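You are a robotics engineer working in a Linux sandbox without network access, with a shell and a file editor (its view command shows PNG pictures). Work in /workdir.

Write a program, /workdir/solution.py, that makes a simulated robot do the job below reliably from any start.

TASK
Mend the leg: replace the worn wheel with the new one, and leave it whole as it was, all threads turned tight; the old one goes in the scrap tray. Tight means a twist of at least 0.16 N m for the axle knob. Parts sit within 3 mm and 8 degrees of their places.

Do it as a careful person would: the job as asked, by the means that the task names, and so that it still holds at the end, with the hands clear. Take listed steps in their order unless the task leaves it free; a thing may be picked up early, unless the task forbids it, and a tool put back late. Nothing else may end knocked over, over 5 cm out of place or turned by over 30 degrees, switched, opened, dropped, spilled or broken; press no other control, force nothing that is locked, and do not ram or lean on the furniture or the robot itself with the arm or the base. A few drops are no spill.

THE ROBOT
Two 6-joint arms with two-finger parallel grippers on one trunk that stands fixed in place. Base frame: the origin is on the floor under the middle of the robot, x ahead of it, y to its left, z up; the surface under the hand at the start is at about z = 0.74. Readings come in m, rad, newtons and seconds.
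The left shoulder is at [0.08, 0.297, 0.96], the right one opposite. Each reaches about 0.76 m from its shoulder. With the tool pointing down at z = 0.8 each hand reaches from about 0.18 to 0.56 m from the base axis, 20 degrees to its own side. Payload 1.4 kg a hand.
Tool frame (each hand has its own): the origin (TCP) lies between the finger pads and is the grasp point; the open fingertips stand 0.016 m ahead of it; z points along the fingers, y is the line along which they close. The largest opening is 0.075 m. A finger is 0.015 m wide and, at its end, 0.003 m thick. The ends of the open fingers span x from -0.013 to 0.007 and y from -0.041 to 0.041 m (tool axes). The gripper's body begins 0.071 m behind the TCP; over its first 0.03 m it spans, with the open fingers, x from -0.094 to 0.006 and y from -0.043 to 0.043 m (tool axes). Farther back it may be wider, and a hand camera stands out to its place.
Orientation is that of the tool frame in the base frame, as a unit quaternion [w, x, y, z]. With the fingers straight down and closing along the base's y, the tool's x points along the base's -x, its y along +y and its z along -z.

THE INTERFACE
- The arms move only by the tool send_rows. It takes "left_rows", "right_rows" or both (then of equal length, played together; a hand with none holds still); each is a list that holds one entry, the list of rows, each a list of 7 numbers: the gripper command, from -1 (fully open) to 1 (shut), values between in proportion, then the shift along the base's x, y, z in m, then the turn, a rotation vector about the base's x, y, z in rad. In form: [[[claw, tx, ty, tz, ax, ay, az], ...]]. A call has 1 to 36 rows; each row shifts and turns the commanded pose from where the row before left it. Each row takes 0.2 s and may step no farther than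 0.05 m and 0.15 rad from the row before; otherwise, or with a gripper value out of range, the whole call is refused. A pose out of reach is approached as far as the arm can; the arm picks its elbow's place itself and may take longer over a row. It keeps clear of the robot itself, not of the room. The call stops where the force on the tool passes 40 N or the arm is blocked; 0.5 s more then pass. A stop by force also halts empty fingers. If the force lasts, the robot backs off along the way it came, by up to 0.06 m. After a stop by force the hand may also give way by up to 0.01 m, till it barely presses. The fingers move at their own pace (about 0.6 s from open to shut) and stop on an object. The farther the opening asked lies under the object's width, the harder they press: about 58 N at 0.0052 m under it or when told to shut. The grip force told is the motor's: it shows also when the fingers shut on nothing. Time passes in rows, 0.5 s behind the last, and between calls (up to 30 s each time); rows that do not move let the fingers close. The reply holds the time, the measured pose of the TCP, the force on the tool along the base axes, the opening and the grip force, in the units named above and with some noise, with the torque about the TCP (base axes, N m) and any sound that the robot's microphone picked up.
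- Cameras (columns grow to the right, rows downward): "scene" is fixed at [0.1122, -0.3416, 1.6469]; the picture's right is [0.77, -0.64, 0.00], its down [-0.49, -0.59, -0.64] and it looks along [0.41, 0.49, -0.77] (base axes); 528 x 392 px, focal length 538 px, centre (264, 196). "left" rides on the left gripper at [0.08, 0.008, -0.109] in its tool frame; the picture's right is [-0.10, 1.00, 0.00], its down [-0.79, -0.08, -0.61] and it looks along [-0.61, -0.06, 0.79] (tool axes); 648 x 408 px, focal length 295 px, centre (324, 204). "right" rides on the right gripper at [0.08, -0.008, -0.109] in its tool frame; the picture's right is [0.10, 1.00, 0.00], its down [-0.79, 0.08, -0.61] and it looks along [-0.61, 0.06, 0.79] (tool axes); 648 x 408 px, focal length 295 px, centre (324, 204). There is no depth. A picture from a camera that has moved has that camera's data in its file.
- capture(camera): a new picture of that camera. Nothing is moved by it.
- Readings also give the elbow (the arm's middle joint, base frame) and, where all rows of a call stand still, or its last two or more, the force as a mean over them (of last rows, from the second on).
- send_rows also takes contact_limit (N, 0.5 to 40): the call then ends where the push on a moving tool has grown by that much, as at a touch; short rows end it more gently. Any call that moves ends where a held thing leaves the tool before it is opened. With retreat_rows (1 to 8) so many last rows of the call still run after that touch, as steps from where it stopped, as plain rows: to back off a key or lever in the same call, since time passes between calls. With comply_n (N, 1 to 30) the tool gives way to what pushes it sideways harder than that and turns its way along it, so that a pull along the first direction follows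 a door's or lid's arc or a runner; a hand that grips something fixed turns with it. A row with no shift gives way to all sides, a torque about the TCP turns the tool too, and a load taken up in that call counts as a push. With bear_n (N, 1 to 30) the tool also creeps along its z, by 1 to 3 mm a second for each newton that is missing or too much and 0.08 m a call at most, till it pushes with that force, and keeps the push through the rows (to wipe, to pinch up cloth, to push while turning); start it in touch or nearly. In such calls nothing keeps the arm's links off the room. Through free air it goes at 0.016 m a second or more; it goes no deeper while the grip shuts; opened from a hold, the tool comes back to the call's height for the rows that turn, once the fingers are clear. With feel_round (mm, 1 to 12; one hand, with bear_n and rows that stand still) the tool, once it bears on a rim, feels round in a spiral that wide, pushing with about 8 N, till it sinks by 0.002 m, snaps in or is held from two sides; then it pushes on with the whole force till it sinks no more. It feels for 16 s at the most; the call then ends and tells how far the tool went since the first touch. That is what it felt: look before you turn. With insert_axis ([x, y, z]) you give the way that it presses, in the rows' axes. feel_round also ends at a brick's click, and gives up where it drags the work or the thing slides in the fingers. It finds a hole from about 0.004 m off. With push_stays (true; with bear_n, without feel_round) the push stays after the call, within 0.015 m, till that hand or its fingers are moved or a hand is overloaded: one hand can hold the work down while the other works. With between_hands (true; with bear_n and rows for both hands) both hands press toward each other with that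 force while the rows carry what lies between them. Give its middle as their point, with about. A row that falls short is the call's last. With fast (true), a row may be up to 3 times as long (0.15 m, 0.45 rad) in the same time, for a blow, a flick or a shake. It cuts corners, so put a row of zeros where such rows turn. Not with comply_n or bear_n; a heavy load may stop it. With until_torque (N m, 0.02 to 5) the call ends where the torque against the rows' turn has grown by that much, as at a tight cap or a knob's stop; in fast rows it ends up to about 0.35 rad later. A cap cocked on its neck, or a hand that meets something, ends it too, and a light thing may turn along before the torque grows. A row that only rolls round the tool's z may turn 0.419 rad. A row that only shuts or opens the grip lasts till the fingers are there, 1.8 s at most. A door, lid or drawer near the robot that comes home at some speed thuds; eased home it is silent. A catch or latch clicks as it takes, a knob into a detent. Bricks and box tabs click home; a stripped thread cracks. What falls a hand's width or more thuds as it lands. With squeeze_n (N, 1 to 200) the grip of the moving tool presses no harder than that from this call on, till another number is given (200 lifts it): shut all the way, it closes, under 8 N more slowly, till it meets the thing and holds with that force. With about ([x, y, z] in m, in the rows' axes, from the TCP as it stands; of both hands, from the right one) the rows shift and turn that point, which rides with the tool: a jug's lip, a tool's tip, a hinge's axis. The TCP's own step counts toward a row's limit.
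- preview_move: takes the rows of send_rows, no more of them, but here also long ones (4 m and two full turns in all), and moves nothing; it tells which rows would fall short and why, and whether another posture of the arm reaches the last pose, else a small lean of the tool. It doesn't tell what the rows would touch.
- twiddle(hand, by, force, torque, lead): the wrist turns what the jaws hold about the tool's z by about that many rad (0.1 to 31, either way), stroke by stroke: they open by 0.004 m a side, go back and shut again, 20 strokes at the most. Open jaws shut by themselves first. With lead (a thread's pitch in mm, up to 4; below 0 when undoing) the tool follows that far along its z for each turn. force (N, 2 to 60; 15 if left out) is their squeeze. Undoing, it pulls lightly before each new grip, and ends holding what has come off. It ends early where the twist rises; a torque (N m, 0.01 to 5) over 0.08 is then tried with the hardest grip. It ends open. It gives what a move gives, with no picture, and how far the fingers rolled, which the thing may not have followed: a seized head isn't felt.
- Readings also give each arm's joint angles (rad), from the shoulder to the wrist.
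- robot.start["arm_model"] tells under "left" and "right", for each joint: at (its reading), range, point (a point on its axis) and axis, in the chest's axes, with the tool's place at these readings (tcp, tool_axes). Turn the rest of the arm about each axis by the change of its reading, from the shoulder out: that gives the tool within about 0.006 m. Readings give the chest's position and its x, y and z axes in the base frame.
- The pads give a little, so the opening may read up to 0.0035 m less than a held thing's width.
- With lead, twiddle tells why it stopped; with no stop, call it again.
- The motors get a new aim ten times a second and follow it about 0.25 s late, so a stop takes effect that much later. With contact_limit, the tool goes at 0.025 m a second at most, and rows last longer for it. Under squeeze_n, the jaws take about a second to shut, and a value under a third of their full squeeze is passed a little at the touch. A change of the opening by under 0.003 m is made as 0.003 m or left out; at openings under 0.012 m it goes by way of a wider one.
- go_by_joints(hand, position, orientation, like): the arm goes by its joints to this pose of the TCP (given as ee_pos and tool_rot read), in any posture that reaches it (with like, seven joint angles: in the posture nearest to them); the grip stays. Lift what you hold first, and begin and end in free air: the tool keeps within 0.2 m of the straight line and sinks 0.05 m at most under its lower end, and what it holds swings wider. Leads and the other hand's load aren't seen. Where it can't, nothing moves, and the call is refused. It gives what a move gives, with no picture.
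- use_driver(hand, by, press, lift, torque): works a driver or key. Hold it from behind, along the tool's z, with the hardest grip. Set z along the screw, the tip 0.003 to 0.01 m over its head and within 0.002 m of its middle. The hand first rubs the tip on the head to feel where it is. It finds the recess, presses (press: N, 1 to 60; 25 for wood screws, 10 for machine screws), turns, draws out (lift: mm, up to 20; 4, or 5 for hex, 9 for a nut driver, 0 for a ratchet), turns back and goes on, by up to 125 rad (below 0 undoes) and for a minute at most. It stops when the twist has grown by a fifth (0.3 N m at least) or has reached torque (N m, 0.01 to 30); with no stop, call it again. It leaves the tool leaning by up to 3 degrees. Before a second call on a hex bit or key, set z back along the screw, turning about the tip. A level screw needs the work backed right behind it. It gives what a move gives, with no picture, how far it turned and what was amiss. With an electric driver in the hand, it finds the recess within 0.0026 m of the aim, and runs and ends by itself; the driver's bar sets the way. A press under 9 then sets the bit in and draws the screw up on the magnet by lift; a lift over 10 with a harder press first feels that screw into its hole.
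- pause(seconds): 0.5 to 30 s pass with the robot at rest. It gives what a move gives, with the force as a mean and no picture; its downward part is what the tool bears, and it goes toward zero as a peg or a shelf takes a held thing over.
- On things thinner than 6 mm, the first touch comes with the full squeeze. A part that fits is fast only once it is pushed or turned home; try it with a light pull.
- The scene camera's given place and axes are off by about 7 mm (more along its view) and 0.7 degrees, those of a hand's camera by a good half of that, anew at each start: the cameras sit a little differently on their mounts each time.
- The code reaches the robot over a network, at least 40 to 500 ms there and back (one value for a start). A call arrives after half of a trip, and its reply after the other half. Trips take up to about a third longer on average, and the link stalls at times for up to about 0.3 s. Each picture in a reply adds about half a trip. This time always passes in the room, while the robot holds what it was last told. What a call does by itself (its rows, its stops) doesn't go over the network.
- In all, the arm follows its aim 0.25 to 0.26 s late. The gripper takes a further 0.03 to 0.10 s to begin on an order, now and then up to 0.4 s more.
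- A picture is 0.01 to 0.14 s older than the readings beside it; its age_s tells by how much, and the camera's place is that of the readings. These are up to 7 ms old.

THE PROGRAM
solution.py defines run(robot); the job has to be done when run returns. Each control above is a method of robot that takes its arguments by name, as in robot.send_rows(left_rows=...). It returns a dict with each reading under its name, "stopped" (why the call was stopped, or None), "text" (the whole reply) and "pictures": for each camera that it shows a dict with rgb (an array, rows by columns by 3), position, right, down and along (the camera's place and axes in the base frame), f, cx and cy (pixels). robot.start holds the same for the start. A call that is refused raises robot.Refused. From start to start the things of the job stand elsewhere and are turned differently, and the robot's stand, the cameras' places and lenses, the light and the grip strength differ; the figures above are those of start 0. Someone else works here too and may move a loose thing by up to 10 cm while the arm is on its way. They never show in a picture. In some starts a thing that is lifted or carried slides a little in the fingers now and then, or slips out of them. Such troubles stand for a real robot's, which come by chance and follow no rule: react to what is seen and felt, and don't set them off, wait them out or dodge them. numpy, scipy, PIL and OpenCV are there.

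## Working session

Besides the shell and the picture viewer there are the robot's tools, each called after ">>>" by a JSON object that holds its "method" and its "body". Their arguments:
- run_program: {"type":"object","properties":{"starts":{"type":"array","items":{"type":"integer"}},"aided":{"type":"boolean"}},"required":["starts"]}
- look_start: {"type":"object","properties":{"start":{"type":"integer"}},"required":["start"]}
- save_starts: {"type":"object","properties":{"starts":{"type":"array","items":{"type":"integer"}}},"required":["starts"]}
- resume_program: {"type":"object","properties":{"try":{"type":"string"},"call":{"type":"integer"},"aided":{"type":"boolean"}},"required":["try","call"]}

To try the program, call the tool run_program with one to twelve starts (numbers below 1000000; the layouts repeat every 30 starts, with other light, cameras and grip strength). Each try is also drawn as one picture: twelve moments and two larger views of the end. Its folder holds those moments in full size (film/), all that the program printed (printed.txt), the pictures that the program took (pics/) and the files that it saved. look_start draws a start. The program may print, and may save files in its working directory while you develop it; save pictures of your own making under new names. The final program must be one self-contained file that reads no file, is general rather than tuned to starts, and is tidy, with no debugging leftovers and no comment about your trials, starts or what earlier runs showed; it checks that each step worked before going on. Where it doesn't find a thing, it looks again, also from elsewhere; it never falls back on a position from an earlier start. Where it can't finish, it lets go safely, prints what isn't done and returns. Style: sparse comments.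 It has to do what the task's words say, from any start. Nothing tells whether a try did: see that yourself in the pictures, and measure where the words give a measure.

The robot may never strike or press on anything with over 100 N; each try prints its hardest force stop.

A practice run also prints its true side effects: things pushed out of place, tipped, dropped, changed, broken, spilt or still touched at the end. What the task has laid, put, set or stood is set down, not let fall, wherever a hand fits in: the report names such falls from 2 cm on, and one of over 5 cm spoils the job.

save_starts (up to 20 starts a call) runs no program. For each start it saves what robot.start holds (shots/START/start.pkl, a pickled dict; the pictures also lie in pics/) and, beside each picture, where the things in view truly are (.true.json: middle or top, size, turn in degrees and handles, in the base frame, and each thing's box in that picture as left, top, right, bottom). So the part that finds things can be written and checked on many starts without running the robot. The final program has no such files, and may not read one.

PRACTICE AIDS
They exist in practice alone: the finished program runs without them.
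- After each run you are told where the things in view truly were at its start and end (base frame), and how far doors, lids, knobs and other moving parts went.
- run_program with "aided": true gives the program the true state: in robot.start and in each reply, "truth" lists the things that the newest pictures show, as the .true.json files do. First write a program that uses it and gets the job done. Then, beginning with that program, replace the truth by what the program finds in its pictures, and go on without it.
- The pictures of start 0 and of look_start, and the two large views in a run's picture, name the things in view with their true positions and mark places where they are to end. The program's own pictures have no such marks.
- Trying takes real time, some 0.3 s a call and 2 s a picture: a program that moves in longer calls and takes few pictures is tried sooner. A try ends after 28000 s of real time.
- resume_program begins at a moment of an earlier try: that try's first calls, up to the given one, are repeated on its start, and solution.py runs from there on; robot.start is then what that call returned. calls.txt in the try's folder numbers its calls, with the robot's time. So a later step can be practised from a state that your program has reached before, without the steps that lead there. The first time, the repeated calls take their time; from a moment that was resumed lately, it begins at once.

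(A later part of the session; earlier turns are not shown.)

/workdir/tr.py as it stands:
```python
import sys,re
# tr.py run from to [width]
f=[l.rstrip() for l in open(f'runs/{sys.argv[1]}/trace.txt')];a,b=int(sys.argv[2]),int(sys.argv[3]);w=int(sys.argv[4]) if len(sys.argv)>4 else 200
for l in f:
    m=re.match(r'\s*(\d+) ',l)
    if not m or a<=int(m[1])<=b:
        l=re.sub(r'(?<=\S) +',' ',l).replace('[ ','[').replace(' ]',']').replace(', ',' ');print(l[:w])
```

View /workdir/runs/019_start48/film.png

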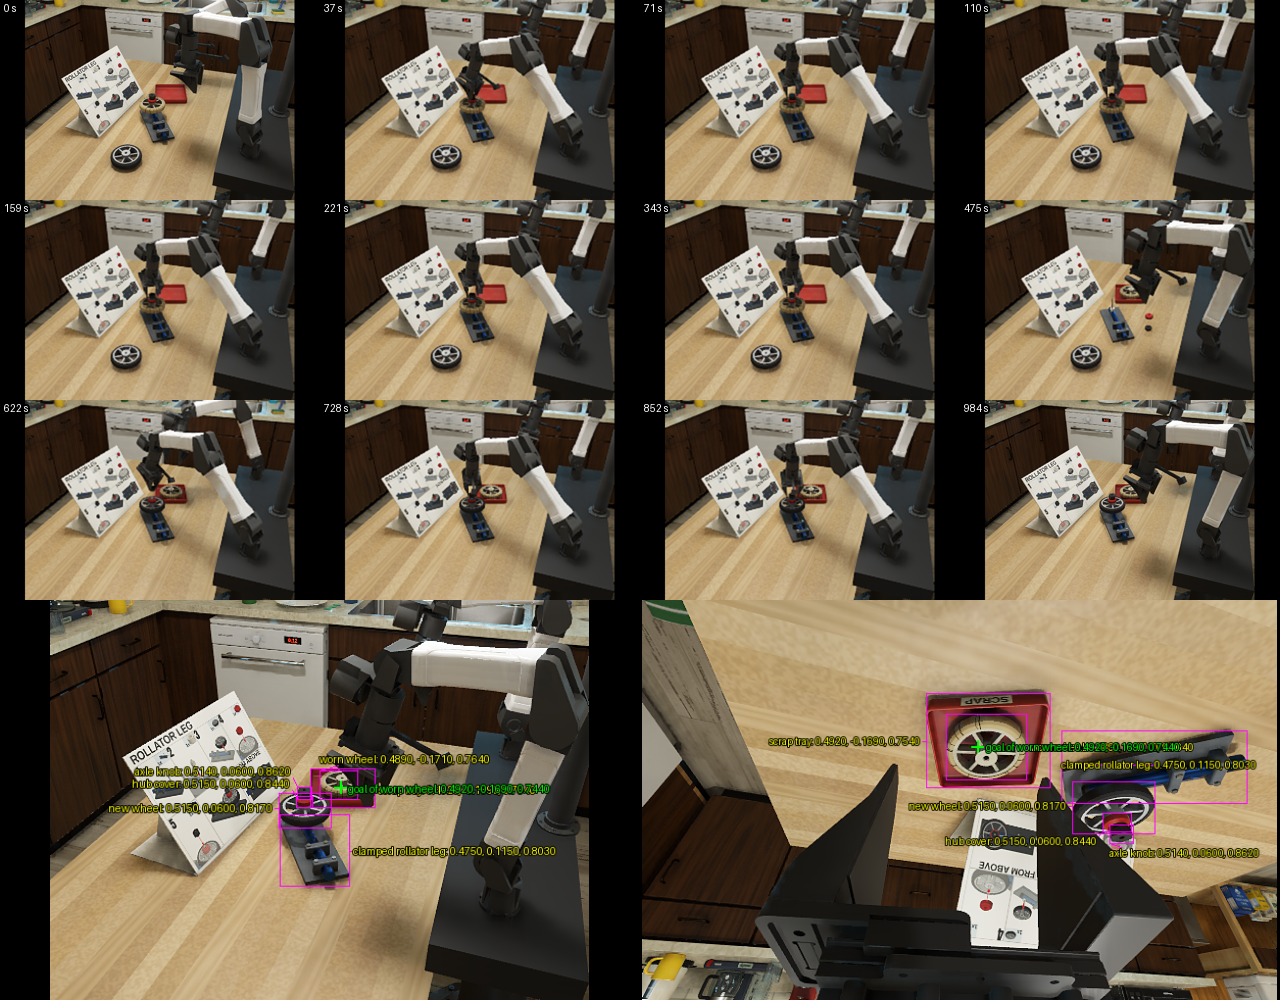

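```bash
cd /workdir && python tr.py 018_start12 346 436 170
```

```text
346 r t480 n2 at [299. -251.1 1019.] az9.5 lag [1.3 0.3 3.6] [0. -0.1 -0.2] f [-0.6 -0.5 1.2] [-0.04 0.01 0.0] w75.0
347 r t483 n12 at [463.4 -161.1 973.] az68.1 lag [1.6 0.8 4.8] [0.1 -0. 0.2] f [1.8 -0.1 0.4] [0.01 0.04 0.01] w75.0
349 see l leg 0.77/34 innov [2.1 -0.8 0.1] [0.1 0. -0.4] | true [516. 83. 803.] tilt 0 yaw -89.0 est [528.5 3.4 738.7] -90.8
349 see l new wheel 0.61/177 innov [-0. -0.2 0.2] [0.5 0.1 -0.] | in leg [-4.2 -0.7 151.7] lean 1.6 yaw 57.2 inhand [16.5 0.3 43.8] | true [517. 19. 891.] tilt 1 yaw -137
351 see r leg 0.69/228 innov [2.4 2. -0.4] [0.1 -0. 0.1] | true [516. 83. 803.] tilt 0 yaw -89.0 est [528.1 2.9 738.6] -90.8
351 see r new wheel 0.68/180 innov [0.1 -0.1 -0.2] [0.2 -0.1 0.] | in leg [-4.1 -0.6 151.6] lean 1.6 yaw 57.2 inhand [16.5 0.3 43.8] | true [517. 19. 892.] tilt 1 yaw -13
352 l t488 n1 at [520.5 8.4 929.4] az-32.6 lag [-1.2 1.7 -2.7] [0.9 1.3 -0.2] f [1.9 -2.0 -0.9] [0.03 0.03 -0.06] w31.6
352 sink [0.522 0.007 0.92] {'steer': True}
353 l t488 n1 at [520.8 8.4 924.5] az-32.6 lag [-1. 1.6 -0.3] [0.9 1.3 -0.2] f [1.9 -1.1 -0.5] [0.05 0.05 0.01] w31.6
354 l t489 n1 at [521. 8.5 918.4] az-32.6 lag [-0.6 1.7 -2.6] [0.7 1. -0.2] f [-4.8 3.8 -2.7] [0.0 -0.03 0.03] w31.6
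356 see l leg 0.75/32 innov [-0.6 -0.3 0.] [0. 0.1 -1.] | true [516. 83. 803.] tilt 0 yaw -89.0 est [528.1 2.9 738.5] -90.8
356 see l new wheel 0.60/174 innov [0. -0. 0.] [-0.1 -0. 0.] | in leg [-1.3 -1.5 134.1] lean 1.0 yaw 56.7 inhand [16.5 0.3 43.8] | true [516. 16. 874.] tilt 1 yaw -137.0 
357 see r leg 0.65/185 innov [0.1 0. 0.1] [-0.1 0.1 0.2] | true [516. 83. 803.] tilt 0 yaw -89.0 est [528.1 2.9 738.5] -90.8
357 see r new wheel 0.66/172 innov [0. -0.1 -0.1] [0.2 0.1 0.] | in leg [-1.2 -1.5 134.] lean 1.0 yaw 56.7 inhand [16.5 0.3 43.9] | true [516. 16. 874.] tilt 1 yaw -137.0
357 sink [0.522 0.007 0.908] {'steer': True}
358 l t492 n1 at [521.2 7.5 913.] az-32.2 lag [-0.6 0.1 -1.7] [0.2 0.2 0.2] f [2.1 -1.3 -0.3] [0.04 0.02 0.0] w31.6
359 l t493 n1 at [522.1 7.7 910.9] az-32.2 lag [0.7 1. 0.2] [0.2 0.2 0.2] f [-1.2 1.2 -1.9] [0.06 0.04 0.01] w31.6
360 l t494 n1 at [521. 8.5 905.5] az-32.3 lag [-0.7 1.5 -1.2] [0.3 0.2 0.1] f [-2.2 1.6 -2.3] [0.01 0.01 0.06] w31.6
360 sink [0.522 0.007 0.83]
361 l t495 n1 at [521.5 7.1 903.7] az-32.6 lag [-0.2 -0.1 2.3] [0.1 0.2 -0.2] f [0.8 -0.7 -0.8] [0.04 0.06 0.0] w31.6
362 l t496 n1 at [521.3 7.2 901.4] az-32.5 lag [-0.3 0.1 3.9] [0.1 0. -0.1] f [-1.5 0.4 -1.5] [0.06 0.06 0.0] w31.6
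363 l t497 n1 at [521.5 7.1 898.5] az-32.5 lag [-0.1 -0. 5.] [0.1 -0.1 -0.1] f [0.5 0.1 -1.3] [0.02 0.03 -0.01] w31.6
364 l t497 n1 at [521. 6.9 895.5] az-32.6 lag [-0.7 -0.4 6.] [0.1 -0.1 -0.2] f [0.6 0.2 -1.2] [0.02 0.04 0.04] w31.6
365 l t498 n1 at [520.8 6.7 895.] az-32.7 lag [-0.7 -0.4 9.4] [-0.1 -0.3 -0.2] f [0.5 -0.5 0.9] [0.0 0.02 0.02] w31.6
366 l t499 n1 at [521. 7. 894.8] az-32.6 lag [-0.4 0.1 13.1] [-0.1 -0.4 -0.1] f [0.4 -0.5 1.7] [0.04 0.05 -0.02] w31.4
367 l t500 n1 at [521. 6.9 895.4] az-32.6 lag [-0.5 -0.1 6.7] [-0.1 -0.3 -0.2] f [-0.7 1.2 -1.5] [0.01 0.0 0.03] w31.4
368 see l leg 0.91/23 innov [0.2 -0.9 -0.] [-0.1 -0. 0.1] | true [516. 83. 803.] tilt 0 yaw -89.0 est [528.1 2.8 738.5] -90.8
368 see l new wheel 0.58/169 innov [-0.3 0.1 0.] [0. 0.4 -0.] | in leg [0.1 0.2 111.] lean 0.4 yaw 56.7 inhand [16.6 0.3 43.8] | true [517. 15. 851.] tilt 0 yaw -137.0 es
369 see r leg 0.65/150 innov [-0.1 -0. -0.1] [-0.1 0. 0.1] | true [516. 83. 803.] tilt 0 yaw -89.0 est [528.1 2.8 738.5] -90.8
369 see r new wheel 0.69/188 innov [-0.2 0.2 0.4] [0.1 0.4 -0.] | in leg [-0.1 0.1 111.2] lean 0.4 yaw 56.6 inhand [16.6 0.3 43.8] | true [517. 15. 851.] tilt 0 yaw -137.
369 draw_up left
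370 l t503 n3 at [522.6 6. 931.1] az-32.7 lag [0.9 -1. 2.5] [0.2 -0.2 -0.] f [-0.7 0.8 -1.8] [-0.01 0.0 -0.01] w31.4 {'contact_limit': 10}
371 l t504 n1 at [522.8 5.5 942.3] az-32.7 lag [1.2 -1.4 3.6] [0. -0.2 -0.3] f [1.1 0.0 -2.4] [-0.02 0.04 -0.02] w31.4
371 watch right
372 r t504 n1 at [462.3 -161. 971.8] az68.1 lag [1.2 1.4 3.7] [-0. 0.3 0.2] f [-0.9 0.3 -0.6] [-0.02 -0.03 -0.01] w75.0
374 see l leg 0.75/22 innov [1. -0.1 -0.] [0. 0.1 0.4] | true [516. 83. 803.] tilt 0 yaw -89.0 est [528.1 2.8 738.5] -90.8
374 see l new wheel 0.61/178 innov [-0.2 0. -0.] [0. 0.3 -0.] | in leg [0.8 1.8 157.7] lean 0.3 yaw 56.6 inhand [16.6 0.4 43.7] | true [519. 14. 897.] tilt 0 yaw -138.0 e
375 see r leg 0.66/214 innov [-0.7 -0.2 0.1] [-0. 0.1 0.1] | true [516. 83. 803.] tilt 0 yaw -89.0 est [528.1 2.8 738.5] -90.8
375 see r new wheel 0.64/167 innov [-0.1 0. -0.3] [0. 0.1 -0.] | in leg [0.8 1.8 157.5] lean 0.3 yaw 56.6 inhand [16.6 0.4 43.7] | true [519. 14. 897.] tilt 0 yaw -138.0 
376 l t508 n1 at [522.2 6.2 933.5] az-32.7 lag [0.6 -0.6 0.8] [-0.1 0. -0.3] f [1.8 -1.3 -1.5] [0.03 0.03 -0.04] w31.4
376 sink [0.522 0.007 0.92] {'steer': True}
377 l t508 n1 at [521.9 6. 930.] az-32.9 lag [0.3 -0.8 0.4] [-0.2 0.1 -0.4] f [1.8 -1.1 -2.2] [0.03 0.05 0.0] w31.4
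378 l t509 n1 at [521.3 5.8 925.3] az-32.6 lag [-0.5 -1.5 -0.3] [-0.1 0.2 -0.3] f [5.9 -3.0 -0.3] [0.04 0.06 -0.01] w31.4
379 l t510 n1 at [520.9 7.1 922.1] az-32.5 lag [-0.4 0.8 0.5] [-0.1 0.2 -0.] f [1.2 -0.5 -1.8] [0.02 0.05 0.01] w31.4
380 l t511 n1 at [521.3 6.8 919.7] az-32.5 lag [-0.4 -0.2 2.1] [-0.2 0.1 -0.1] f [2.0 -0.8 -0.9] [0.01 0.07 0.01] w31.4
381 see l leg 0.76/35 innov [-0.3 -0.3 -0.] [0.1 0.1 -0.6] | true [516. 83. 803.] tilt 0 yaw -89.0 est [528.1 2.8 738.5] -90.8
381 see l new wheel 0.61/178 innov [-0.1 0. -0.] [-0. 0.2 -0.] | in leg [0.2 -0.3 135.4] lean 0.4 yaw 56.9 inhand [16.7 0.4 43.7] | true [517. 14. 875.] tilt 0 yaw -137.0
382 see r leg 0.66/189 innov [-0.3 -0.1 0.] [-0. 0.1 0.1] | true [516. 83. 803.] tilt 0 yaw -89.0 est [528.1 2.8 738.5] -90.8
382 see r new wheel 0.66/179 innov [0. 0. -0.2] [0.1 0.2 -0.] | in leg [0.3 -0.2 135.2] lean 0.4 yaw 56.9 inhand [16.7 0.4 43.7] | true [517. 14. 875.] tilt 0 yaw -137.0 
382 sink [0.522 0.007 0.908] {'steer': True}
383 l t513 n1 at [521.8 7.3 915.4] az-32.4 lag [-0.2 -0.3 -0.5] [0.2 -0.3 -0.1] f [-0.9 0.9 -2.5] [0.01 0.03 0.01] w31.4
384 l t513 n1 at [522.3 7.4 913.3] az-32.3 lag [0.8 0.7 1.4] [0.2 -0.4 0.1] f [1.1 0.0 -0.6] [0.04 0.01 -0.04] w31.4
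385 l t514 n1 at [522.1 6.4 911.8] az-32.4 lag [0.3 -0.7 3.9] [0.1 -0.4 -0.] f [3.5 -2.5 -0.6] [0.04 0.06 -0.06] w31.4
386 l t515 n1 at [521.4 7.4 906.1] az-32.4 lag [0.1 1.1 2.2] [0. -0.1 0.1] f [1.8 -1.6 -0.7] [0.05 0.05 0.02] w31.4
386 sink [0.522 0.007 0.83]
387 l t516 n1 at [521.6 7.6 902.5] az-32.4 lag [0.1 0.7 0.3] [-0. -0.2 0.] f [2.6 -1.2 -0.6] [0.06 0.05 -0.01] w31.4
388 l t516 n1 at [521.3 7.4 898.8] az-32.3 lag [-0.4 0.1 0.6] [0.1 -0.2 0.] f [-3.4 1.7 -2.6] [0.02 0.02 0.02] w31.4
389 l t517 n1 at [521.6 7.3 896.4] az-32.4 lag [0.2 0.4 2.1] [-0.1 -0.3 0.] f [1.3 -1.4 -0.8] [0.03 0.04 -0.02] w31.4
390 l t518 n1 at [521.5 7.5 894.7] az-32.4 lag [0. 0.6 4.4] [-0.1 -0.3 -0.] f [0.8 0.3 1.9] [0.0 0.02 0.0] w31.4
391 l t519 n1 at [521.2 7.2 894.7] az-32.4 lag [-0.5 -0. 8.3] [-0.2 -0.5 -0.] f [-1.0 -0.5 2.7] [0.01 0.05 0.04] w31.4
392 l t520 n1 at [520.8 7.7 894.9] az-32.4 lag [-0.7 0.7 1.6] [-0.1 -0.3 0.] f [-1.2 0.7 -2.3] [0.03 0.05 -0.03] w31.4
393 see l leg 0.90/22 innov [-0. -0.6 -0.] [-0. 0. 0.] | true [516. 83. 803.] tilt 0 yaw -89.0 est [528.1 2.8 738.5] -90.8
393 see l new wheel 0.59/170 innov [-0.2 0. 0.] [0. 0.3 -0.] | in leg [-0.6 -0.4 110.5] lean 0.5 yaw 56.9 inhand [16.7 0.4 43.7] | true [517. 16. 851.] tilt 0 yaw -137.0 
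394 see r leg 0.66/148 innov [-0.4 -0.1 -0.1] [-0. 0. 0.1] | true [516. 83. 803.] tilt 0 yaw -89.0 est [528.1 2.8 738.5] -90.8
394 see r new wheel 0.69/182 innov [-0.3 0.1 0.3] [0.1 0.3 -0.] | in leg [-0.7 -0.5 110.7] lean 0.5 yaw 56.9 inhand [16.7 0.4 43.7] | true [517. 16. 851.] tilt 0 yaw -137
394 draw_up left
395 l t522 n3 at [522.5 6.5 924.3] az-32.4 lag [0.9 -0.6 -4.2] [0.2 -0. 0.] f [-1.0 0.5 -3.0] [0.03 0.03 -0.02] w31.4 {'contact_limit': 10}
396 l t523 n1 at [522.9 6.2 935.6] az-32.4 lag [1.4 -0.4 -3.] [0.1 0. -0.] f [-2.8 2.4 -1.8] [-0.02 0.02 -0.01] w31.4
396 watch right
397 r t524 n1 at [462.6 -161.6 972.1] az68.0 lag [1.4 0.8 4.] [-0.1 0.1 0.1] f [0.3 -0.5 -0.9] [0.02 0.03 0.0] w75.0
399 see l leg 0.75/28 innov [0.8 0.1 -0.] [0.1 0. 0.4] | true [516. 83. 803.] tilt 0 yaw -89.0 est [528.1 2.8 738.5] -90.8
399 see l new wheel 0.61/177 innov [-0.1 0. -0.] [0. 0.2 -0.] | in leg [-0. 1.4 151.3] lean 0.1 yaw 56.9 inhand [16.7 0.4 43.6] | true [518. 15. 891.] tilt 0 yaw -138.0 e
400 see r leg 0.65/212 innov [-0.2 -0.3 -0.] [-0. 0.1 0.2] | true [516. 83. 803.] tilt 0 yaw -89.0 est [528.1 2.8 738.5] -90.8
400 see r new wheel 0.67/175 innov [-0.2 0. -0.4] [0.1 0.1 -0.] | in leg [0.1 1.4 151.1] lean 0.2 yaw 56.9 inhand [16.7 0.4 43.6] | true [518. 15. 891.] tilt 0 yaw -138.0
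400 sink [0.522 0.007 0.92] {'steer': True}
401 l t527 n1 at [522.8 6.4 933.2] az-32.4 lag [0.8 -0.9 1.5] [0.1 -0. -0.1] f [4.7 -2.3 -0.4] [0.08 0.02 0.02] w31.4
402 l t528 n1 at [521.2 7.1 926.2] az-32.6 lag [-0.2 0.7 -1.5] [-0. 0.3 -0.1] f [5.3 -3.4 -0.7] [0.07 0.03 0.01] w31.4
403 l t529 n1 at [521.9 6.9 923.] az-32.6 lag [0.2 0. -0.7] [-0.1 0.2 -0.1] f [3.4 -3.4 -0.7] [0.05 0.01 -0.02] w31.4
404 l t530 n1 at [520.9 7.5 915.8] az-32.2 lag [-0.9 0.5 -3.8] [0. 0.4 0.2] f [-2.0 1.3 -1.7] [0.05 0.02 -0.03] w31.4
405 see l leg 0.74/32 innov [-0.1 -0.5 -0.1] [0. 0.1 -0.6] | true [516. 83. 803.] tilt 0 yaw -89.0 est [528.1 2.8 738.5] -90.8
405 see l new wheel 0.61/176 innov [-0.1 0. 0.] [0. 0.2 -0.] | in leg [-0.4 -1.1 131.7] lean 0.4 yaw 57.1 inhand [16.7 0.4 43.6] | true [516. 15. 872.] tilt 0 yaw -137.0 
406 see r leg 0.65/178 innov [-0.3 -0.1 0.] [-0. 0. 0.1] | true [516. 83. 803.] tilt 0 yaw -89.0 est [528.1 2.8 738.5] -90.8
406 see r new wheel 0.66/174 innov [-0.2 0.1 0.2] [0.1 0.1 -0.] | in leg [-0.4 -1.1 131.8] lean 0.4 yaw 57.1 inhand [16.7 0.4 43.6] | true [516. 15. 872.] tilt 0 yaw -137
406 sink [0.522 0.007 0.908] {'steer': True}
407 l t531 n1 at [522.5 7.3 915.2] az-32.0 lag [0.6 0.1 2.8] [0.1 -0. 0.3] f [3.6 -1.6 -0.5] [-0.02 0.09 -0.02] w31.4
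408 l t532 n1 at [521.3 6.9 911.2] az-32.4 lag [-0.5 -0.1 2.7] [-0.1 -0.1 -0.] f [0.3 -0.4 -1.4] [0.02 0.03 0.0] w31.4
409 l t533 n1 at [522. 6.9 908.8] az-32.4 lag [0.4 0.2 4.2] [-0.1 -0.4 -0.] f [2.1 -1.8 0.4] [0.02 0.0 0.0] w31.4
410 l t534 n1 at [521.9 6.8 908.3] az-32.4 lag [0.2 -0.1 7.7] [-0.1 -0.2 -0.] f [0.1 0.3 -1.4] [0.04 0.06 0.04] w31.4
410 sink [0.522 0.007 0.83]
411 l t534 n1 at [521.4 6.4 908.7] az-32.4 lag [-0.3 -0.9 4.3] [-0.2 -0.3 -0.] f [4.1 -1.3 1.4] [0.06 0.08 -0.02] w31.4
412 l t535 n1 at [521.6 6.5 908.5] az-32.3 lag [0.1 -0.5 7.9] [-0.3 -0.7 0.1] f [0.7 -1.0 3.8] [0.05 0.07 0.0] w31.2
413 l t536 n1 at [520.6 7.2 905.4] az-32.4 lag [-0.9 0.4 -2.] [-0. 0. 0.] f [-1.7 0.9 -2.3] [-0.03 0.02 -0.02] w31.2
414 see l leg 0.75/27 innov [0.7 -0.6 -0.1] [0. 0.1 -0.4] | true [516. 83. 803.] tilt 0 yaw -89.0 est [528.1 2.8 738.5] -90.8
414 see l new wheel 0.60/172 innov [-0.5 0.2 0.] [0.2 0.8 -0.] | in leg [-0.5 -0.4 120.9] lean 0.2 yaw 56.9 inhand [16.8 0.4 43.5] | true [516. 16. 861.] tilt 1 yaw -138.
415 see r leg 0.66/164 innov [-0.2 -0.1 -0.] [0. 0. 0.] | true [516. 83. 803.] tilt 0 yaw -89.0 est [528.1 2.8 738.5] -90.8
415 see r new wheel 0.66/174 innov [-0.5 0.1 0.3] [0.2 0.7 -0.] | in leg [-0.5 -0.5 121.] lean 0.1 yaw 56.9 inhand [16.8 0.4 43.5] | true [516. 16. 861.] tilt 1 yaw -138.
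415 draw_up left
416 l t538 n1 at [521.5 6.7 924.8] az-32.4 lag [-0.3 -0.5 -3.7] [0.1 -0. 0.] f [2.7 -1.6 -2.3] [0.02 -0.01 -0.02] w31.2 {'contact_limit': 10}
417 l t539 n1 at [521.6 6.1 935.2] az-32.5 lag [-0. -0.7 -3.3] [0.1 0.1 -0.1] f [-4.2 3.3 -2.6] [0.0 -0.03 -0.08] w31.2
417 watch right
418 r t540 n1 at [462.6 -161.7 972.] az67.8 lag [1.4 0.8 3.9] [-0.2 0.3 -0.] f [0.2 0.5 0.6] [-0.01 0.0 0.0] w75.0
420 see l leg 0.71/27 innov [0.6 -0.2 -0.] [0. 0. 0.4] | true [516. 83. 803.] tilt 0 yaw -89.0 est [528.1 2.8 738.5] -90.8
420 see l new wheel 0.60/171 innov [-0.5 0.1 0.] [0.2 0.7 -0.] | in leg [0.1 0.5 150.9] lean 0.1 yaw 56.9 inhand [16.8 0.4 43.5] | true [517. 15. 891.] tilt 1 yaw -138.0 
421 see r leg 0.66/215 innov [-0.3 -0. 0.] [-0. 0. 0.] | true [516. 83. 803.] tilt 0 yaw -89.0 est [528.1 2.8 738.5] -90.8
421 see r new wheel 0.66/170 innov [-0.5 0.2 -0.1] [0.1 0.5 -0.] | in leg [0.1 0.4 151.] lean 0.0 yaw 56.9 inhand [16.8 0.4 43.5] | true [517. 15. 891.] tilt 1 yaw -138.0
421 sink [0.522 0.007 0.92] {'steer': True}
422 l t543 n1 at [522.4 6.9 933.5] az-32.4 lag [0.6 -0. 2.] [0.2 -0.1 -0.] f [1.1 -1.0 -0.6] [0.01 -0.01 0.01] w31.2
423 l t544 n1 at [521.7 6.1 926.8] az-32.5 lag [0.2 -0.6 -0.7] [-0.1 0.2 -0.1] f [4.7 -2.1 -0.8] [0.08 0.05 0.03] w31.2
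424 l t545 n1 at [520.9 6.9 921.8] az-32.3 lag [-0.9 -0.1 -1.7] [0.1 0.2 0.1] f [5.6 -3.4 -1.6] [0.04 0.13 -0.01] w31.2
425 l t546 n1 at [520.9 6.8 918.1] az-32.5 lag [-0.7 0.2 -1.4] [0. 0.3 -0.1] f [0.0 -0.9 -1.6] [0.01 0.03 0.01] w31.2
426 see l leg 0.70/32 innov [-0.4 -0.6 0.] [0. 0. -0.6] | true [516. 83. 803.] tilt 0 yaw -89.0 est [528.1 2.8 738.5] -90.8
426 see l new wheel 0.60/173 innov [-0.4 0.1 0.] [0.2 0.7 -0.] | in leg [0.3 -0.7 133.6] lean 0.3 yaw 56.9 inhand [16.9 0.4 43.5] | true [516. 14. 873.] tilt 1 yaw -138.0
427 see r leg 0.63/177 innov [-0.1 -0. -0.] [-0. 0. 0.1] | true [516. 83. 803.] tilt 0 yaw -89.0 est [528.1 2.8 738.6] -90.8
427 see r new wheel 0.67/176 innov [-0.2 0.1 -0.3] [0.1 0.5 -0.] | in leg [0.4 -0.6 133.4] lean 0.2 yaw 56.9 inhand [16.9 0.4 43.5] | true [516. 15. 873.] tilt 1 yaw -138
427 sink [0.522 0.007 0.908] {'steer': True}
428 l t547 n1 at [521.7 6.6 914.6] az-32.5 lag [-0.1 -0.4 0.6] [0. 0.2 -0.1] f [0.3 -0.1 -1.3] [0.03 0.02 0.04] w31.2
429 l t548 n1 at [521.5 6.7 909.2] az-32.5 lag [-0.2 -0.1 -0.8] [-0. 0.1 -0.1] f [1.3 0.1 -0.6] [0.0 0.04 -0.02] w31.2
430 l t549 n1 at [522.2 7.1 906.9] az-32.5 lag [0.7 0.6 0.8] [-0.1 0. 0.] f [1.9 -2.1 -0.5] [0.04 0.05 0.06] w31.2
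430 sink [0.522 0.007 0.83]
431 l t550 n1 at [521.7 7. 903.1] az-32.4 lag [0. -0.1 0.1] [-0.1 0. -0.] f [0.3 0.0 -1.0] [0.03 0.03 0.01] w31.2
432 l t550 n1 at [521.4 7.1 899.7] az-32.4 lag [-0.2 0.1 0.7] [-0.1 0. -0.] f [0.5 -0.2 -1.0] [0.03 0.04 0.01] w31.2
433 l t551 n1 at [521.5 6.2 896.9] az-32.5 lag [-0.4 -1.3 1.9] [-0.1 -0.2 -0.1] f [-3.4 1.6 -1.0] [-0.02 0.05 -0.06] w31.2
434 l t552 n1 at [521.7 6.5 895.] az-32.4 lag [0.3 -0.1 3.9] [-0.3 -0.3 0.] f [-1.2 0.1 -0.2] [0.06 0.04 0.0] w31.2
435 l t553 n1 at [521.6 6.4 894.8] az-32.4 lag [-0. -0.7 7.7] [-0.3 -0.3 -0.] f [0.6 -0.4 2.3] [0.03 0.06 0.02] w31.2
436 l t554 n1 at [521.2 6.8 887.7] az-32.5 lag [-0.3 -0.1 4.5] [-0.3 -0.4 -0.] f [2.1 -0.8 -0.8] [0.03 0.06 0.01] w31.2
```

```bash
cd /workdir && python tr.py 018_start13 258 330 165 | cut -c1-165 | grep -v "see . leg" | sed 's/| true.*//' | sed 's/ \[[-0-9. ]*\] w/ w/' 
```

```text
258 r t410 n2 at [298.1 -252.1 1017.] az9.8 lag [1. -1.7 1.6] [0.1 0.5 -0.2] f [0.3 -0.5 -0.3] w74.9
259 r t413 n11 at [393.7 -239.7 970.9] az62.6 lag [-1.5 -0.3 1.8] [-0.4 0.4 -0.2] f [0.3 1.0 0.6] w74.9
261 see l new wheel 0.54/159 innov [-0.4 0. 0.3] [0.1 0.2 0.] | in leg [-9.4 4.1 154.6] lean 1.3 yaw 46.2 inhand [17.8 -0. 43.3] 
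263 see r new wheel 0.57/146 innov [1.1 0. -1.9] [0.5 0. -0.] | in leg [-8.2 4.7 153.2] lean 1.3 yaw 46.2 inhand [17.8 -0. 43.5] 
264 l t418 n1 at [472.8 -70.6 931.] az-42.2 lag [1.5 5.4 -2.5] [1. 1.1 0.2] f [1.0 -1.3 -2.3] w32.8
264 sink [0.471 -0.076 0.92] {'steer': True}
265 l t419 n1 at [473.8 -72.3 930.5] az-42.3 lag [2.4 3.7 3.5] [0.8 1. 0.1] f [0.8 0.3 -1.2] w32.8
266 l t420 n1 at [471.4 -73.8 921.] az-42.2 lag [0.1 2.1 -2.1] [0.7 1. 0.3] f [2.2 -1.6 -1.1] w32.8
268 see l new wheel 0.53/157 innov [-0.2 -0.1 0.1] [-0.2 0.1 0.] | in leg [-2.9 -0.6 134.5] lean 1.3 yaw 45.8 inhand [17.8 -0. 43.4] 
269 see r new wheel 0.60/161 innov [0.3 0.1 -0.5] [0.3 0. -0.] | in leg [-2.5 -0.4 134.2] lean 1.3 yaw 45.8 inhand [17.8 -0. 43.4] 
269 sink [0.471 -0.076 0.908] {'steer': True}
270 l t423 n1 at [471.3 -74.7 916.] az-42.5 lag [0. 1. 0.2] [0.3 0.4 -0.1] f [2.5 -1.8 -1.5] w32.8
271 l t424 n1 at [470.9 -74.8 911.3] az-42.4 lag [-0.4 1. -0.3] [0.2 0.2 -0.] f [-1.5 1.6 -2.4] w32.8
272 l t425 n1 at [472. -76.2 911.] az-42.4 lag [0.7 -0.4 3.4] [-0. -0. 0.] f [2.8 -2.5 -0.4] w32.8
273 l t426 n1 at [471.6 -76.1 910.5] az-42.4 lag [0.2 -0.3 6.8] [-0.3 -0.3 0.] f [0.5 -0.3 0.4] w32.8
274 l t427 n1 at [471. -75.6 914.6] az-42.5 lag [-0.2 0.2 4.] [-0.2 -0.3 -0.1] f [-0.7 1.2 -2.4] w32.8
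275 >> ['the left tool went since the first touch: [0.0001 0.0007 -0.002]']
275 l t444 n2 at [470.9 -77.1 908.2] az-41.5 lag [-0.1 -1.6 -2.8] [-1.9 -3.2 0.9] f [0.3 1.9 4.8] w32.8 {'bear_n': 5 'feel_round': 3 'insert_axis': 
275 sink [0.471 -0.076 0.83]
276 l t446 n2 at [471.3 -77. 907.6] az-41.8 lag [0.4 -1.4 3.3] [-1.9 -3.5 0.6] f [-4.7 4.8 5.0] w32.8
277 l t446 n2 at [471.1 -77.4 907.8] az-42.0 lag [-0. -2. 7.5] [-2.1 -3.7 0.4] f [-1.6 1.0 7.6] w32.8
278 l t448 n3 at [471. -77.4 907.9] az-41.9 lag [0.1 -1.9 0.6] [-2.1 -3.6 0.4] f [-3.6 3.4 3.1] w32.8
279 see l new wheel 0.56/159 innov [-4.1 -0.6 0.3] [-1.2 6.3 0.2] | in leg [0.9 1.2 123.6] lean 2.1 yaw 46.3 inhand [21.1 -0.6 41.1] 
280 see r new wheel 0.62/162 innov [-0.8 0. 0.7] [0.2 -0.1 -0.] | in leg [0.4 0.8 124.2] lean 2.1 yaw 46.2 inhand [21.2 -0.6 40.9] 
280 draw_up left
281 l t450 n1 at [469.7 -74.7 909.7] az-41.7 lag [-0.4 0.6 -18.7] [-0.9 -1.7 0.2] f [-3.0 3.8 -0.2] w32.8 {'contact_limit': 10}
282 l t451 n3 at [466.2 -72.7 913.6] az-41.8 lag [-4. 2.4 -24.9] [-0. -0.7 0.6] f [-1.0 0.2 -2.2] w32.8
282 watch right
283 r t452 n1 at [394.7 -240.6 971.6] az62.6 lag [-0.6 -1. 2.9] [-0.4 0.5 -0.1] f [-0.5 0.1 0.0] w74.9
284 see l new wheel 0.54/154 innov [0.1 -0.1 -0.1] [-0.1 0. 0.] | in leg [-2.9 -3.7 127.9] lean 0.7 yaw 46.4 inhand [21.2 -0.6 41.] 
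285 see r new wheel 0.62/164 innov [0.7 0.2 -0.9] [0.3 0.1 -0.] | in leg [-2.4 -3.3 127.3] lean 0.8 yaw 46.4 inhand [21.1 -0.6 41.] 
286 l t454 n2 at [465.4 -72.7 923.] az-41.8 lag [-4.7 2.4 -9.4] [0.3 -0.3 0.6] f [-0.5 -0.1 -2.2] w32.8
286 sink [0.47 -0.075 0.919] {'steer': True}
287 l t455 n1 at [465.8 -73.2 921.7] az-41.8 lag [-4.7 1.7 2.5] [0.2 -0.5 0.6] f [3.2 -1.8 0.0] w32.8
288 l t456 n1 at [464.9 -75.4 916.1] az-42.8 lag [-4.9 0.4 1.] [-0. 0.2 -0.3] f [0.2 -0.7 -0.2] w32.8
289 see l new wheel 0.54/155 innov [-0.1 -0.1 0.] [-0. 0.1 0.] | in leg [0.8 -6.1 131.4] lean 0.2 yaw 45.4 inhand [21.2 -0.6 41.] 
290 see r new wheel 0.61/162 innov [0.1 0.1 -0.4] [0.3 -0. -0.] | in leg [0.9 -6. 131.2] lean 0.2 yaw 45.4 inhand [21.2 -0.6 41.] 
290 sink [0.47 -0.075 0.907] {'steer': True}
291 l t458 n1 at [466.4 -77.4 910.7] az-43.0 lag [-3.2 -1.2 -0.8] [0.1 0.4 -0.5] f [-1.8 1.9 -2.7] w32.8
292 l t459 n1 at [468.3 -78.1 910.3] az-42.8 lag [-2.1 -2.6 2.9] [-0.2 -0.1 -0.4] f [-1.2 0.4 0.3] w32.8
293 l t459 n1 at [468.4 -78. 910.] az-42.8 lag [-1.9 -2.3 6.6] [-0.5 -0. -0.4] f [-4.5 1.2 1.1] w32.8
294 l t460 n1 at [469.2 -76.1 912.3] az-42.7 lag [-1.3 -0.8 1.9] [-0.4 -0.1 -0.3] f [-1.9 1.2 -1.7] w32.8
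295 >> ['the left tool went since the first touch: [-0.0001 0.0005 -0.0009]']
295 l t478 n2 at [471. -75.4 908.6] az-40.9 lag [-0.9 -2.1 -2.4] [-5.3 -5.9 1.1] f [0.1 0.4 3.9] w32.8 {'bear_n': 5 'feel_round': 3 'insert_axis': 
295 sink [0.47 -0.075 0.829]
296 l t479 n4 at [470. -76.3 908.4] az-41.8 lag [-0.3 -1.3 3.5] [-5.1 -6.1 0.4] f [-1.1 1.4 6.4] w32.8
297 l t480 n4 at [470.2 -76.4 908.] az-41.7 lag [0. -1.3 7.3] [-5.2 -6.1 0.5] f [-0.9 1.1 5.9] w32.8
298 l t482 n4 at [470.2 -76.3 908.5] az-41.8 lag [0.1 -1.2 0.6] [-5.2 -6.2 0.4] f [-2.2 1.1 2.7] w32.8
299 see l new wheel 0.52/143 innov [-3.1 -0.7 0.1] [-1. 5.1 0.4] | in leg [4.3 2.6 126.2] lean 3.2 yaw 46.5 inhand [23.5 -1.3 39.2] 
300 see r new wheel 0.60/155 innov [-0.4 0.2 0.4] [0.1 0.1 -0.] | in leg [4.1 2.4 126.5] lean 3.2 yaw 46.5 inhand [23.5 -1.3 39.2] 
300 draw_up left
301 l t484 n2 at [465.8 -71.3 908.] az-41.5 lag [-3.7 3.5 -19.9] [-3.5 -3.7 0.1] f [0.4 -1.7 0.2] w32.4 {'contact_limit': 10}
302 l t486 n4 at [461.5 -67.3 910.3] az-42.0 lag [-7.9 7.5 -27.6] [-2.1 -2.5 0.4] f [-1.4 1.7 -0.8] w32.4
302 watch right
303 see l new wheel 0.52/143 innov [0.1 -0. -0.] [0.1 -0.3 -0.] | in leg [-6.2 -6.7 126.5] lean 3.4 yaw 46.3 inhand [23.4 -1.3 39.2] 
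304 see r new wheel 0.62/159 innov [0.3 0.2 -0.7] [0.3 -0.2 -0.] | in leg [-5.9 -6.5 126.1] lean 3.5 yaw 46.4 inhand [23.4 -1.3 39.2] 
305 l t488 n4 at [454.8 -63.7 916.9] az-42.1 lag [-14.5 11.3 -15.] [0.2 0.5 0.4] f [-2.1 1.5 -1.8] w32.4
305 sink [0.47 -0.075 0.918] {'steer': True}
307 see l new wheel 0.51/140 innov [-0.1 -0. 0.] [0. -0.1 0.1] | in leg [-11.5 -15.2 133.2] lean 0.5 yaw 46.1 inhand [23.4 -1.3 39.2] 
308 see r new wheel 0.62/165 innov [-0. 0.2 -0.3] [0.3 -0.1 -0.] | in leg [-11.3 -15.2 133.] lean 0.4 yaw 46.1 inhand [23.4 -1.3 39.2] 
308 sink [0.47 -0.075 0.906] {'steer': True}
309 l t492 n1 at [464.4 -72.9 911.8] az-42.1 lag [-4.8 2.6 -0.9] [0.2 0.6 0.4] f [-2.8 1.2 -2.1] w32.4
310 l t492 n1 at [466.5 -74.5 910.3] az-42.3 lag [-3.6 0.1 1.8] [0.3 0.4 0.1] f [1.5 -0.9 -1.4] w32.4
311 l t493 n1 at [469.6 -74.9 908.2] az-42.5 lag [0.7 1. 3.7] [-0.1 0.1 0.] f [1.9 -1.9 -0.7] w32.4
312 l t494 n1 at [469.8 -75.2 907.7] az-42.7 lag [-0.2 -0.4 7.3] [-0.2 0.1 -0.3] f [-1.4 0.3 3.2] w32.4
313 l t495 n1 at [470.3 -75.6 907.3] az-42.3 lag [-0.9 -2.2 10.8] [-0.3 -0.3 -0.1] f [-3.3 2.7 2.8] w32.4
314 l t496 n1 at [469.5 -74.3 908.] az-42.5 lag [0.2 1.2 4.5] [0.1 0. -0.] f [-1.7 1.9 -1.5] w32.4
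315 >> ['the left tool went since the first touch: [0.0009 0.0019 -0.0005]']
315 l t517 n2 at [473.1 -70.5 840.3] az-48.6 lag [4.4 5.8 -63.9] [-3.5 -0.6 -6.] f [-2.8 -5.1 0.4] w32.4 {'bear_n': 5 'feel_round': 3 'insert_axis
315 sink [0.47 -0.075 0.828]
316 l t518 n1 at [473. -70.7 839.7] az-48.4 lag [3.1 4.5 3.7] [-3.8 -0.5 -6.] f [-6.5 -2.8 3.6] w32.4
317 l t519 n1 at [473.1 -70.5 839.5] az-48.2 lag [3.1 4.5 7.5] [-3.7 -0.5 -5.8] f [-6.6 -1.4 4.9] w32.4
318 l t520 n1 at [473.3 -70.1 840.3] az-48.2 lag [3.6 5.3 1.3] [-3.7 -0.5 -5.8] f [-4.1 -3.6 1.9] w32.4
319 see l new wheel 0.50/136 innov [-1.8 0.2 0.2] [0.4 2.6 0.] | in leg [2. 0.5 56.6] lean 1.7 yaw 40.4 inhand [24.6 -1.1 37.8] 
320 see r new wheel 0.63/166 innov [-1.1 -1.5 -0.3] [0.1 0.3 0.8] | in leg [-1.4 0.3 56.3] lean 1.6 yaw 39.6 inhand [24.7 -1.1 37.7] 
320 let_go left new wheel
321 l t522 n2 at [478.2 -64.1 838.3] az-46.6 lag [9.8 12.2 0.3] [-3.9 -0. -4.1] f [-2.0 -2.9 0.2] w54.6
322 l t523 n3 at [502.8 -30. 882.] az-46.5 lag [24.5 34.3 -6.5] [-1.8 -1. 0.2] f [0.7 -1.3 -0.5] w54.2
322 withdraw right
323 r t526 n11 at [297.7 -252.6 1015.2] az9.8 lag [0.7 -1.1 0.3] [0.2 0.3 0.] f [0.5 0.2 -0.1] w74.9
323 carry cover leg
323 plan cover [0.478 -0.081 0.836]
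323 -> right 12 66
323 withdraw left
324 l t527 n1 at [506.4 -26.3 910.9] az-46.3 lag [3.6 3.7 -7.2] [-1. -0.9 0.2] f [2.3 -2.4 0.0] w54.2
325 l t531 n17 at [303.2 254.9 1015.3] az-9.9 lag [5.7 3.9 -0.8] [-0.2 -1.5 0.] f [0.2 -2.2 -0.2] w54.2
325 take right cover
325 grasp right cover
326 approach right cover 0
327 r t533 n2 at [297.8 -252.5 1015.4] az9.9 lag [0.8 -1.1 0.5] [0.3 0.3 0.] f [-0.3 -0.7 -0.5] w60.1
328 r t536 n12 at [298.6 -23. 920.4] az49.3 lag [0.2 -2.6 2.5] [-0. 0.1 -0.3] f [-0.1 -1.0 0.6] w60.1
329 r t537 n5 at [298.4 -20.8 830.1] az49.3 lag [0.3 -0.6 3.2] [0.3 -0.1 -0.3] f [0.9 -0.7 0.7] w60.1
```

```bash
cd /workdir && for s in 10:246:285 11:278:300; do IFS=: read a b c <<< $s; echo == $a; python tr.py 018_start$a $b $c 165 | grep -v "see . leg" | grep -v "see l" | sed 's/| true.*//' | sed 's/ \[[-0-9. ]*\] w/ w/'; done
```

```text
== 10
246 l t491 n1 at [457.5 -47.9 920.2] az-41.6 lag [0.2 2.3 -5.7] [0.6 0.9 -0.2] f [1.6 -0.5 -1.8] w31.6
249 see r new wheel 0.66/171 innov [0.1 0.1 -0.5] [0.1 -0.2 -0.] | in leg [-2.8 -1. 132.9] lean 0.8 yaw 53.5 inhand [14.4 0.2 44.4] 
249 sink [0.457 -0.05 0.91] {'steer': True}
250 l t496 n1 at [458. -50. 918.2] az-41.2 lag [0.6 0.1 2.6] [0.4 0.3 0.2] f [-2.8 2.2 -1.9] w31.6
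251 l t497 n1 at [456.9 -49.6 911.8] az-41.4 lag [-0.5 0.6 0.2] [0.3 0.2 -0.] f [1.6 -1.0 -1.8] w31.6
252 l t498 n1 at [457.2 -50.5 910.9] az-41.4 lag [-0.1 -0.4 3.3] [-0. -0. 0.] f [4.3 -3.6 -2.0] w31.6
253 l t499 n1 at [457.4 -50. 910.3] az-41.3 lag [0.2 0.3 6.6] [-0.2 -0.3 0.2] f [2.9 -2.0 1.1] w31.4
254 l t501 n1 at [456.2 -50.1 912.2] az-41.4 lag [-1.3 -0.1 1.5] [-0.1 -0.1 0.] f [-3.8 4.1 -3.2] w31.4
255 >> ['the left tool went since the first touch: [-0.0005 0.0009 -0.0204]' 'stopped in row 2 (left hand): it sank and bears again or is held from two sides; the co
255 l t507 n2 at [457.3 -50.3 889.2] az-41.2 lag [0. 0. 0.] [0. 0. 0.] f [0.0 -0.7 0.0] w31.1 STOP {'bear_n': 5 'feel_round': 3 'insert_axis': [0 0 -
255 sink [0.457 -0.05 0.832]
256 l t508 n1 at [457.4 -50.2 888.8] az-41.2 lag [0.2 -0.2 3.5] [-0.2 -0.7 0.2] f [-2.7 3.0 0.0] w31.1
257 l t509 n1 at [457.5 -50.2 888.7] az-41.1 lag [0.4 -0. 7.4] [-0.3 -0.8 0.3] f [-0.1 0.6 2.4] w31.1
258 l t511 n1 at [457.4 -50.4 888.8] az-41.2 lag [0.3 -0.2 0.5] [-0.2 -0.4 0.2] f [-0.4 2.4 -0.9] w31.1
260 see r new wheel 0.69/177 innov [-0.2 -0.1 0.2] [0.2 -0.2 0.] | in leg [-1. -1.1 103.1] lean 3.4 yaw 53.7 inhand [16.6 1. 43.2] 
260 draw_up left
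261 l t515 n2 at [454.2 -48.9 917.9] az-41.4 lag [-1.7 2.3 -12.1] [1.2 0.6 0.1] f [1.0 -1.3 -2.5] w31.1 {'contact_limit': 10}
262 l t517 n1 at [452.8 -46.7 928.3] az-41.3 lag [-4.4 3. -11.7] [1.5 1.2 0.1] f [3.1 -3.4 -1.5] w31.1
262 watch right
265 see r new wheel 0.65/169 innov [0.2 0. -0.6] [-0. -0.4 0.] | in leg [-4.1 -5.5 141.3] lean 1.6 yaw 53.7 inhand [16.5 1. 43.3] 
266 l t522 n1 at [453.5 -46.5 932.3] az-41.2 lag [-3.6 2.9 -1.9] [1.4 0.8 0.1] f [-0.9 0.1 -2.7] w31.1
266 sink [0.457 -0.049 0.921] {'steer': True}
267 l t523 n1 at [453.6 -46.7 930.3] az-41.2 lag [-3.5 2.6 2.] [1.4 0.8 0.1] f [0.3 -0.4 -1.5] w31.1
268 l t524 n1 at [454.4 -48.5 926.3] az-41.3 lag [-2.4 1.2 2.] [0.9 0.9 0.] f [0.0 1.4 -1.2] w31.1
269 l t525 n1 at [455.3 -48.9 919.4] az-41.2 lag [-1.8 0.5 -0.9] [0.5 0.6 0.2] f [0.1 0.4 -0.5] w31.1
271 see r new wheel 0.65/166 innov [0.3 0.1 0.4] [-0. -0.4 0.] | in leg [-0.3 -2.4 133.2] lean 0.6 yaw 53.6 inhand [16.4 1. 43.3] 
271 sink [0.457 -0.049 0.909] {'steer': True}
272 l t528 n1 at [456.4 -49.5 914.] az-41.6 lag [-0.4 -0. -1.5] [0. 0.2 -0.2] f [4.3 -3.7 -0.3] w31.1
273 l t530 n1 at [456.6 -50.3 911.6] az-41.6 lag [-0.5 -1.2 0.1] [-0.1 0.1 -0.2] f [0.6 -0.5 -0.7] w31.1
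274 l t531 n1 at [457.8 -49.3 910.7] az-41.6 lag [1. 0.1 3.2] [-0.3 0.1 -0.2] f [-0.1 0.5 1.5] w31.1
275 l t532 n1 at [457.2 -49.2 910.5] az-41.2 lag [-0.4 -0.6 6.9] [-0.4 -0.3 0.1] f [-3.2 3.2 -0.4] w31.1
276 l t533 n1 at [456.6 -48.7 912.2] az-41.3 lag [-0.5 0.5 1.7] [-0.2 -0.1 0.1] f [-0.1 -0.5 -1.8] w31.1
277 >> ['the left tool went since the first touch: [0.0007 0.0001 -0.0246]']
277 l t551 n2 at [459. -48.6 886.1] az-42.1 lag [2.6 1.2 -24.1] [1.1 1.8 -0.7] f [-4.4 4.2 -0.3] w31.1 {'bear_n': 5 'feel_round': 3 'insert_axis': [
277 sink [0.457 -0.049 0.831]
278 l t552 n1 at [458.9 -48.6 884.2] az-41.6 lag [2.2 0.5 2.2] [1. 1.8 -0.3] f [-0.9 0.8 0.2] w31.1
279 l t553 n1 at [458.8 -48.4 882.5] az-41.6 lag [2.1 0.7 4.5] [1. 1.8 -0.2] f [-0.9 0.6 0.6] w31.1
280 l t554 n1 at [458.9 -48.7 880.1] az-41.6 lag [2.2 0.5 6.1] [0.8 1.7 -0.3] f [-1.8 -0.1 1.0] w31.1
281 l t556 n1 at [458.8 -48.7 879.3] az-41.6 lag [2. 0.4 9.3] [0.8 1.7 -0.3] f [-1.2 0.3 4.1] w31.1
282 l t557 n1 at [458.4 -48.6 874.8] az-41.7 lag [1.7 0.6 8.8] [0.7 1.7 -0.3] f [-1.7 0.6 1.7] w31.1
283 l t558 n1 at [458.5 -48.6 873.1] az-41.6 lag [1.7 0.4 11.1] [0.7 1.6 -0.3] f [-1.6 2.9 3.0] w31.1
284 l t559 n1 at [458.2 -48.5 865.8] az-41.6 lag [1.4 0.7 7.7] [0.7 1.6 -0.3] f [-2.4 1.3 -0.7] w31.1
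285 l t560 n1 at [458.3 -48.3 862.7] az-41.6 lag [1.5 0.9 8.6] [0.6 1.5 -0.3] f [-1.7 1.1 1.1] w31.1
== 11
279 see r new wheel 0.69/187 innov [-0.2 -0.2 -0.5] [0.3 0.2 0.] | in leg [-2.2 -4.8 149.2] lean 2.0 yaw 100.2 inhand [21.2 -0.2 50.2] 
280 l t500 n1 at [387.8 107.3 947.1] az-31.1 lag [0.9 2.6 5.1] [0.7 0.7 -0.3] f [1.0 0.0 -1.2] w30.5
280 sink [0.387 0.105 0.929] {'steer': True}
281 l t501 n1 at [388.2 107.3 943.9] az-31.0 lag [1.2 2.4 0.7] [0.8 0.4 -0.1] f [1.0 0.1 -1.3] w30.5
282 l t502 n1 at [387.1 105.2 940.8] az-30.5 lag [0.1 0.5 1.6] [0.2 0.6 0.4] f [1.6 -0.6 -0.9] w30.5
283 l t503 n1 at [387.2 105.5 936.2] az-30.9 lag [0.2 0.8 1.] [0.3 0.3 -0.1] f [-0.5 0.5 -2.5] w30.5
284 l t504 n1 at [387.3 105. 933.3] az-30.9 lag [0.3 0.3 2.1] [0.3 0.1 -0.1] f [0.0 0.7 -1.1] w30.5
285 l t505 n1 at [387.8 104. 930.2] az-31.0 lag [0.8 -0.7 3.1] [-0.1 -0.2 -0.1] f [2.0 -1.3 -1.1] w30.5
286 l t506 n1 at [386.4 104.6 924.2] az-31.0 lag [-0.6 -0.1 1.] [0. -0.3 -0.1] f [0.2 -0.6 -1.4] w30.5
288 see r new wheel 0.69/187 innov [-0. 0. 0.] [0. 0.1 -0.] | in leg [0.2 -0.5 130.] lean 0.4 yaw 100.3 inhand [21.2 -0.2 50.2] 
288 sink [0.387 0.105 0.917] {'steer': True}
289 l t509 n1 at [385.8 104.6 920.6] az-31.0 lag [-1.2 -0.1 0.7] [0. 0. -0.1] f [-3.1 1.3 -2.9] w30.5
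290 l t510 n1 at [387.8 104.1 917.9] az-30.8 lag [1. -0.3 2.] [0.1 -0.1 0.1] f [2.6 -1.0 -0.9] w30.5
290 sink [0.387 0.104 0.839]
291 l t511 n1 at [387.6 104.1 917.7] az-30.9 lag [0.9 -0.2 3.8] [-0.1 -0.2 0.1] f [1.1 -0.6 2.9] w30.5
292 l t512 n1 at [387.6 104.4 917.3] az-30.9 lag [1.1 0.2 7.4] [-0.1 -0.2 0.1] f [-0.1 0.9 5.3] w30.5
293 l t513 n1 at [387.6 104.6 918.1] az-30.9 lag [0.9 0.3 1.2] [-0.1 -0.3 -0.] f [0.1 -0.4 -1.4] w30.5
295 see r new wheel 0.69/189 innov [-0. -0.2 0.] [0.1 0.2 0.] | in leg [-0.5 0.8 123.7] lean 0.4 yaw 100.3 inhand [21.2 -0.2 50.3] 
295 draw_up left
296 l t516 n1 at [386.7 105.5 931.6] az-31.1 lag [-0.2 1.1 -6.4] [0.2 0.5 -0.] f [-0.5 -0.3 -4.1] w30.5 {'contact_limit': 10}
297 l t517 n1 at [386.8 105.2 942.4] az-30.8 lag [-0.3 0.5 -5.6] [-0.1 0.2 0.] f [-0.9 1.1 -2.1] w30.5
297 watch right
298 r t518 n1 at [377.2 -77.9 972.6] az85.2 lag [-0.5 -1.6 3.2] [-0.6 0.1 -0.2] f [-0.5 -1.1 -0.4] w75.1
300 see r new wheel 0.67/182 innov [-0.2 -0.1 -0.4] [0.2 0.1 -0.] | in leg [-0.6 -1. 147.9] lean 0.2 yaw 100.6 inhand [21.2 -0.2 50.3] 
300 sink [0.387 0.105 0.929] {'steer': True}
```

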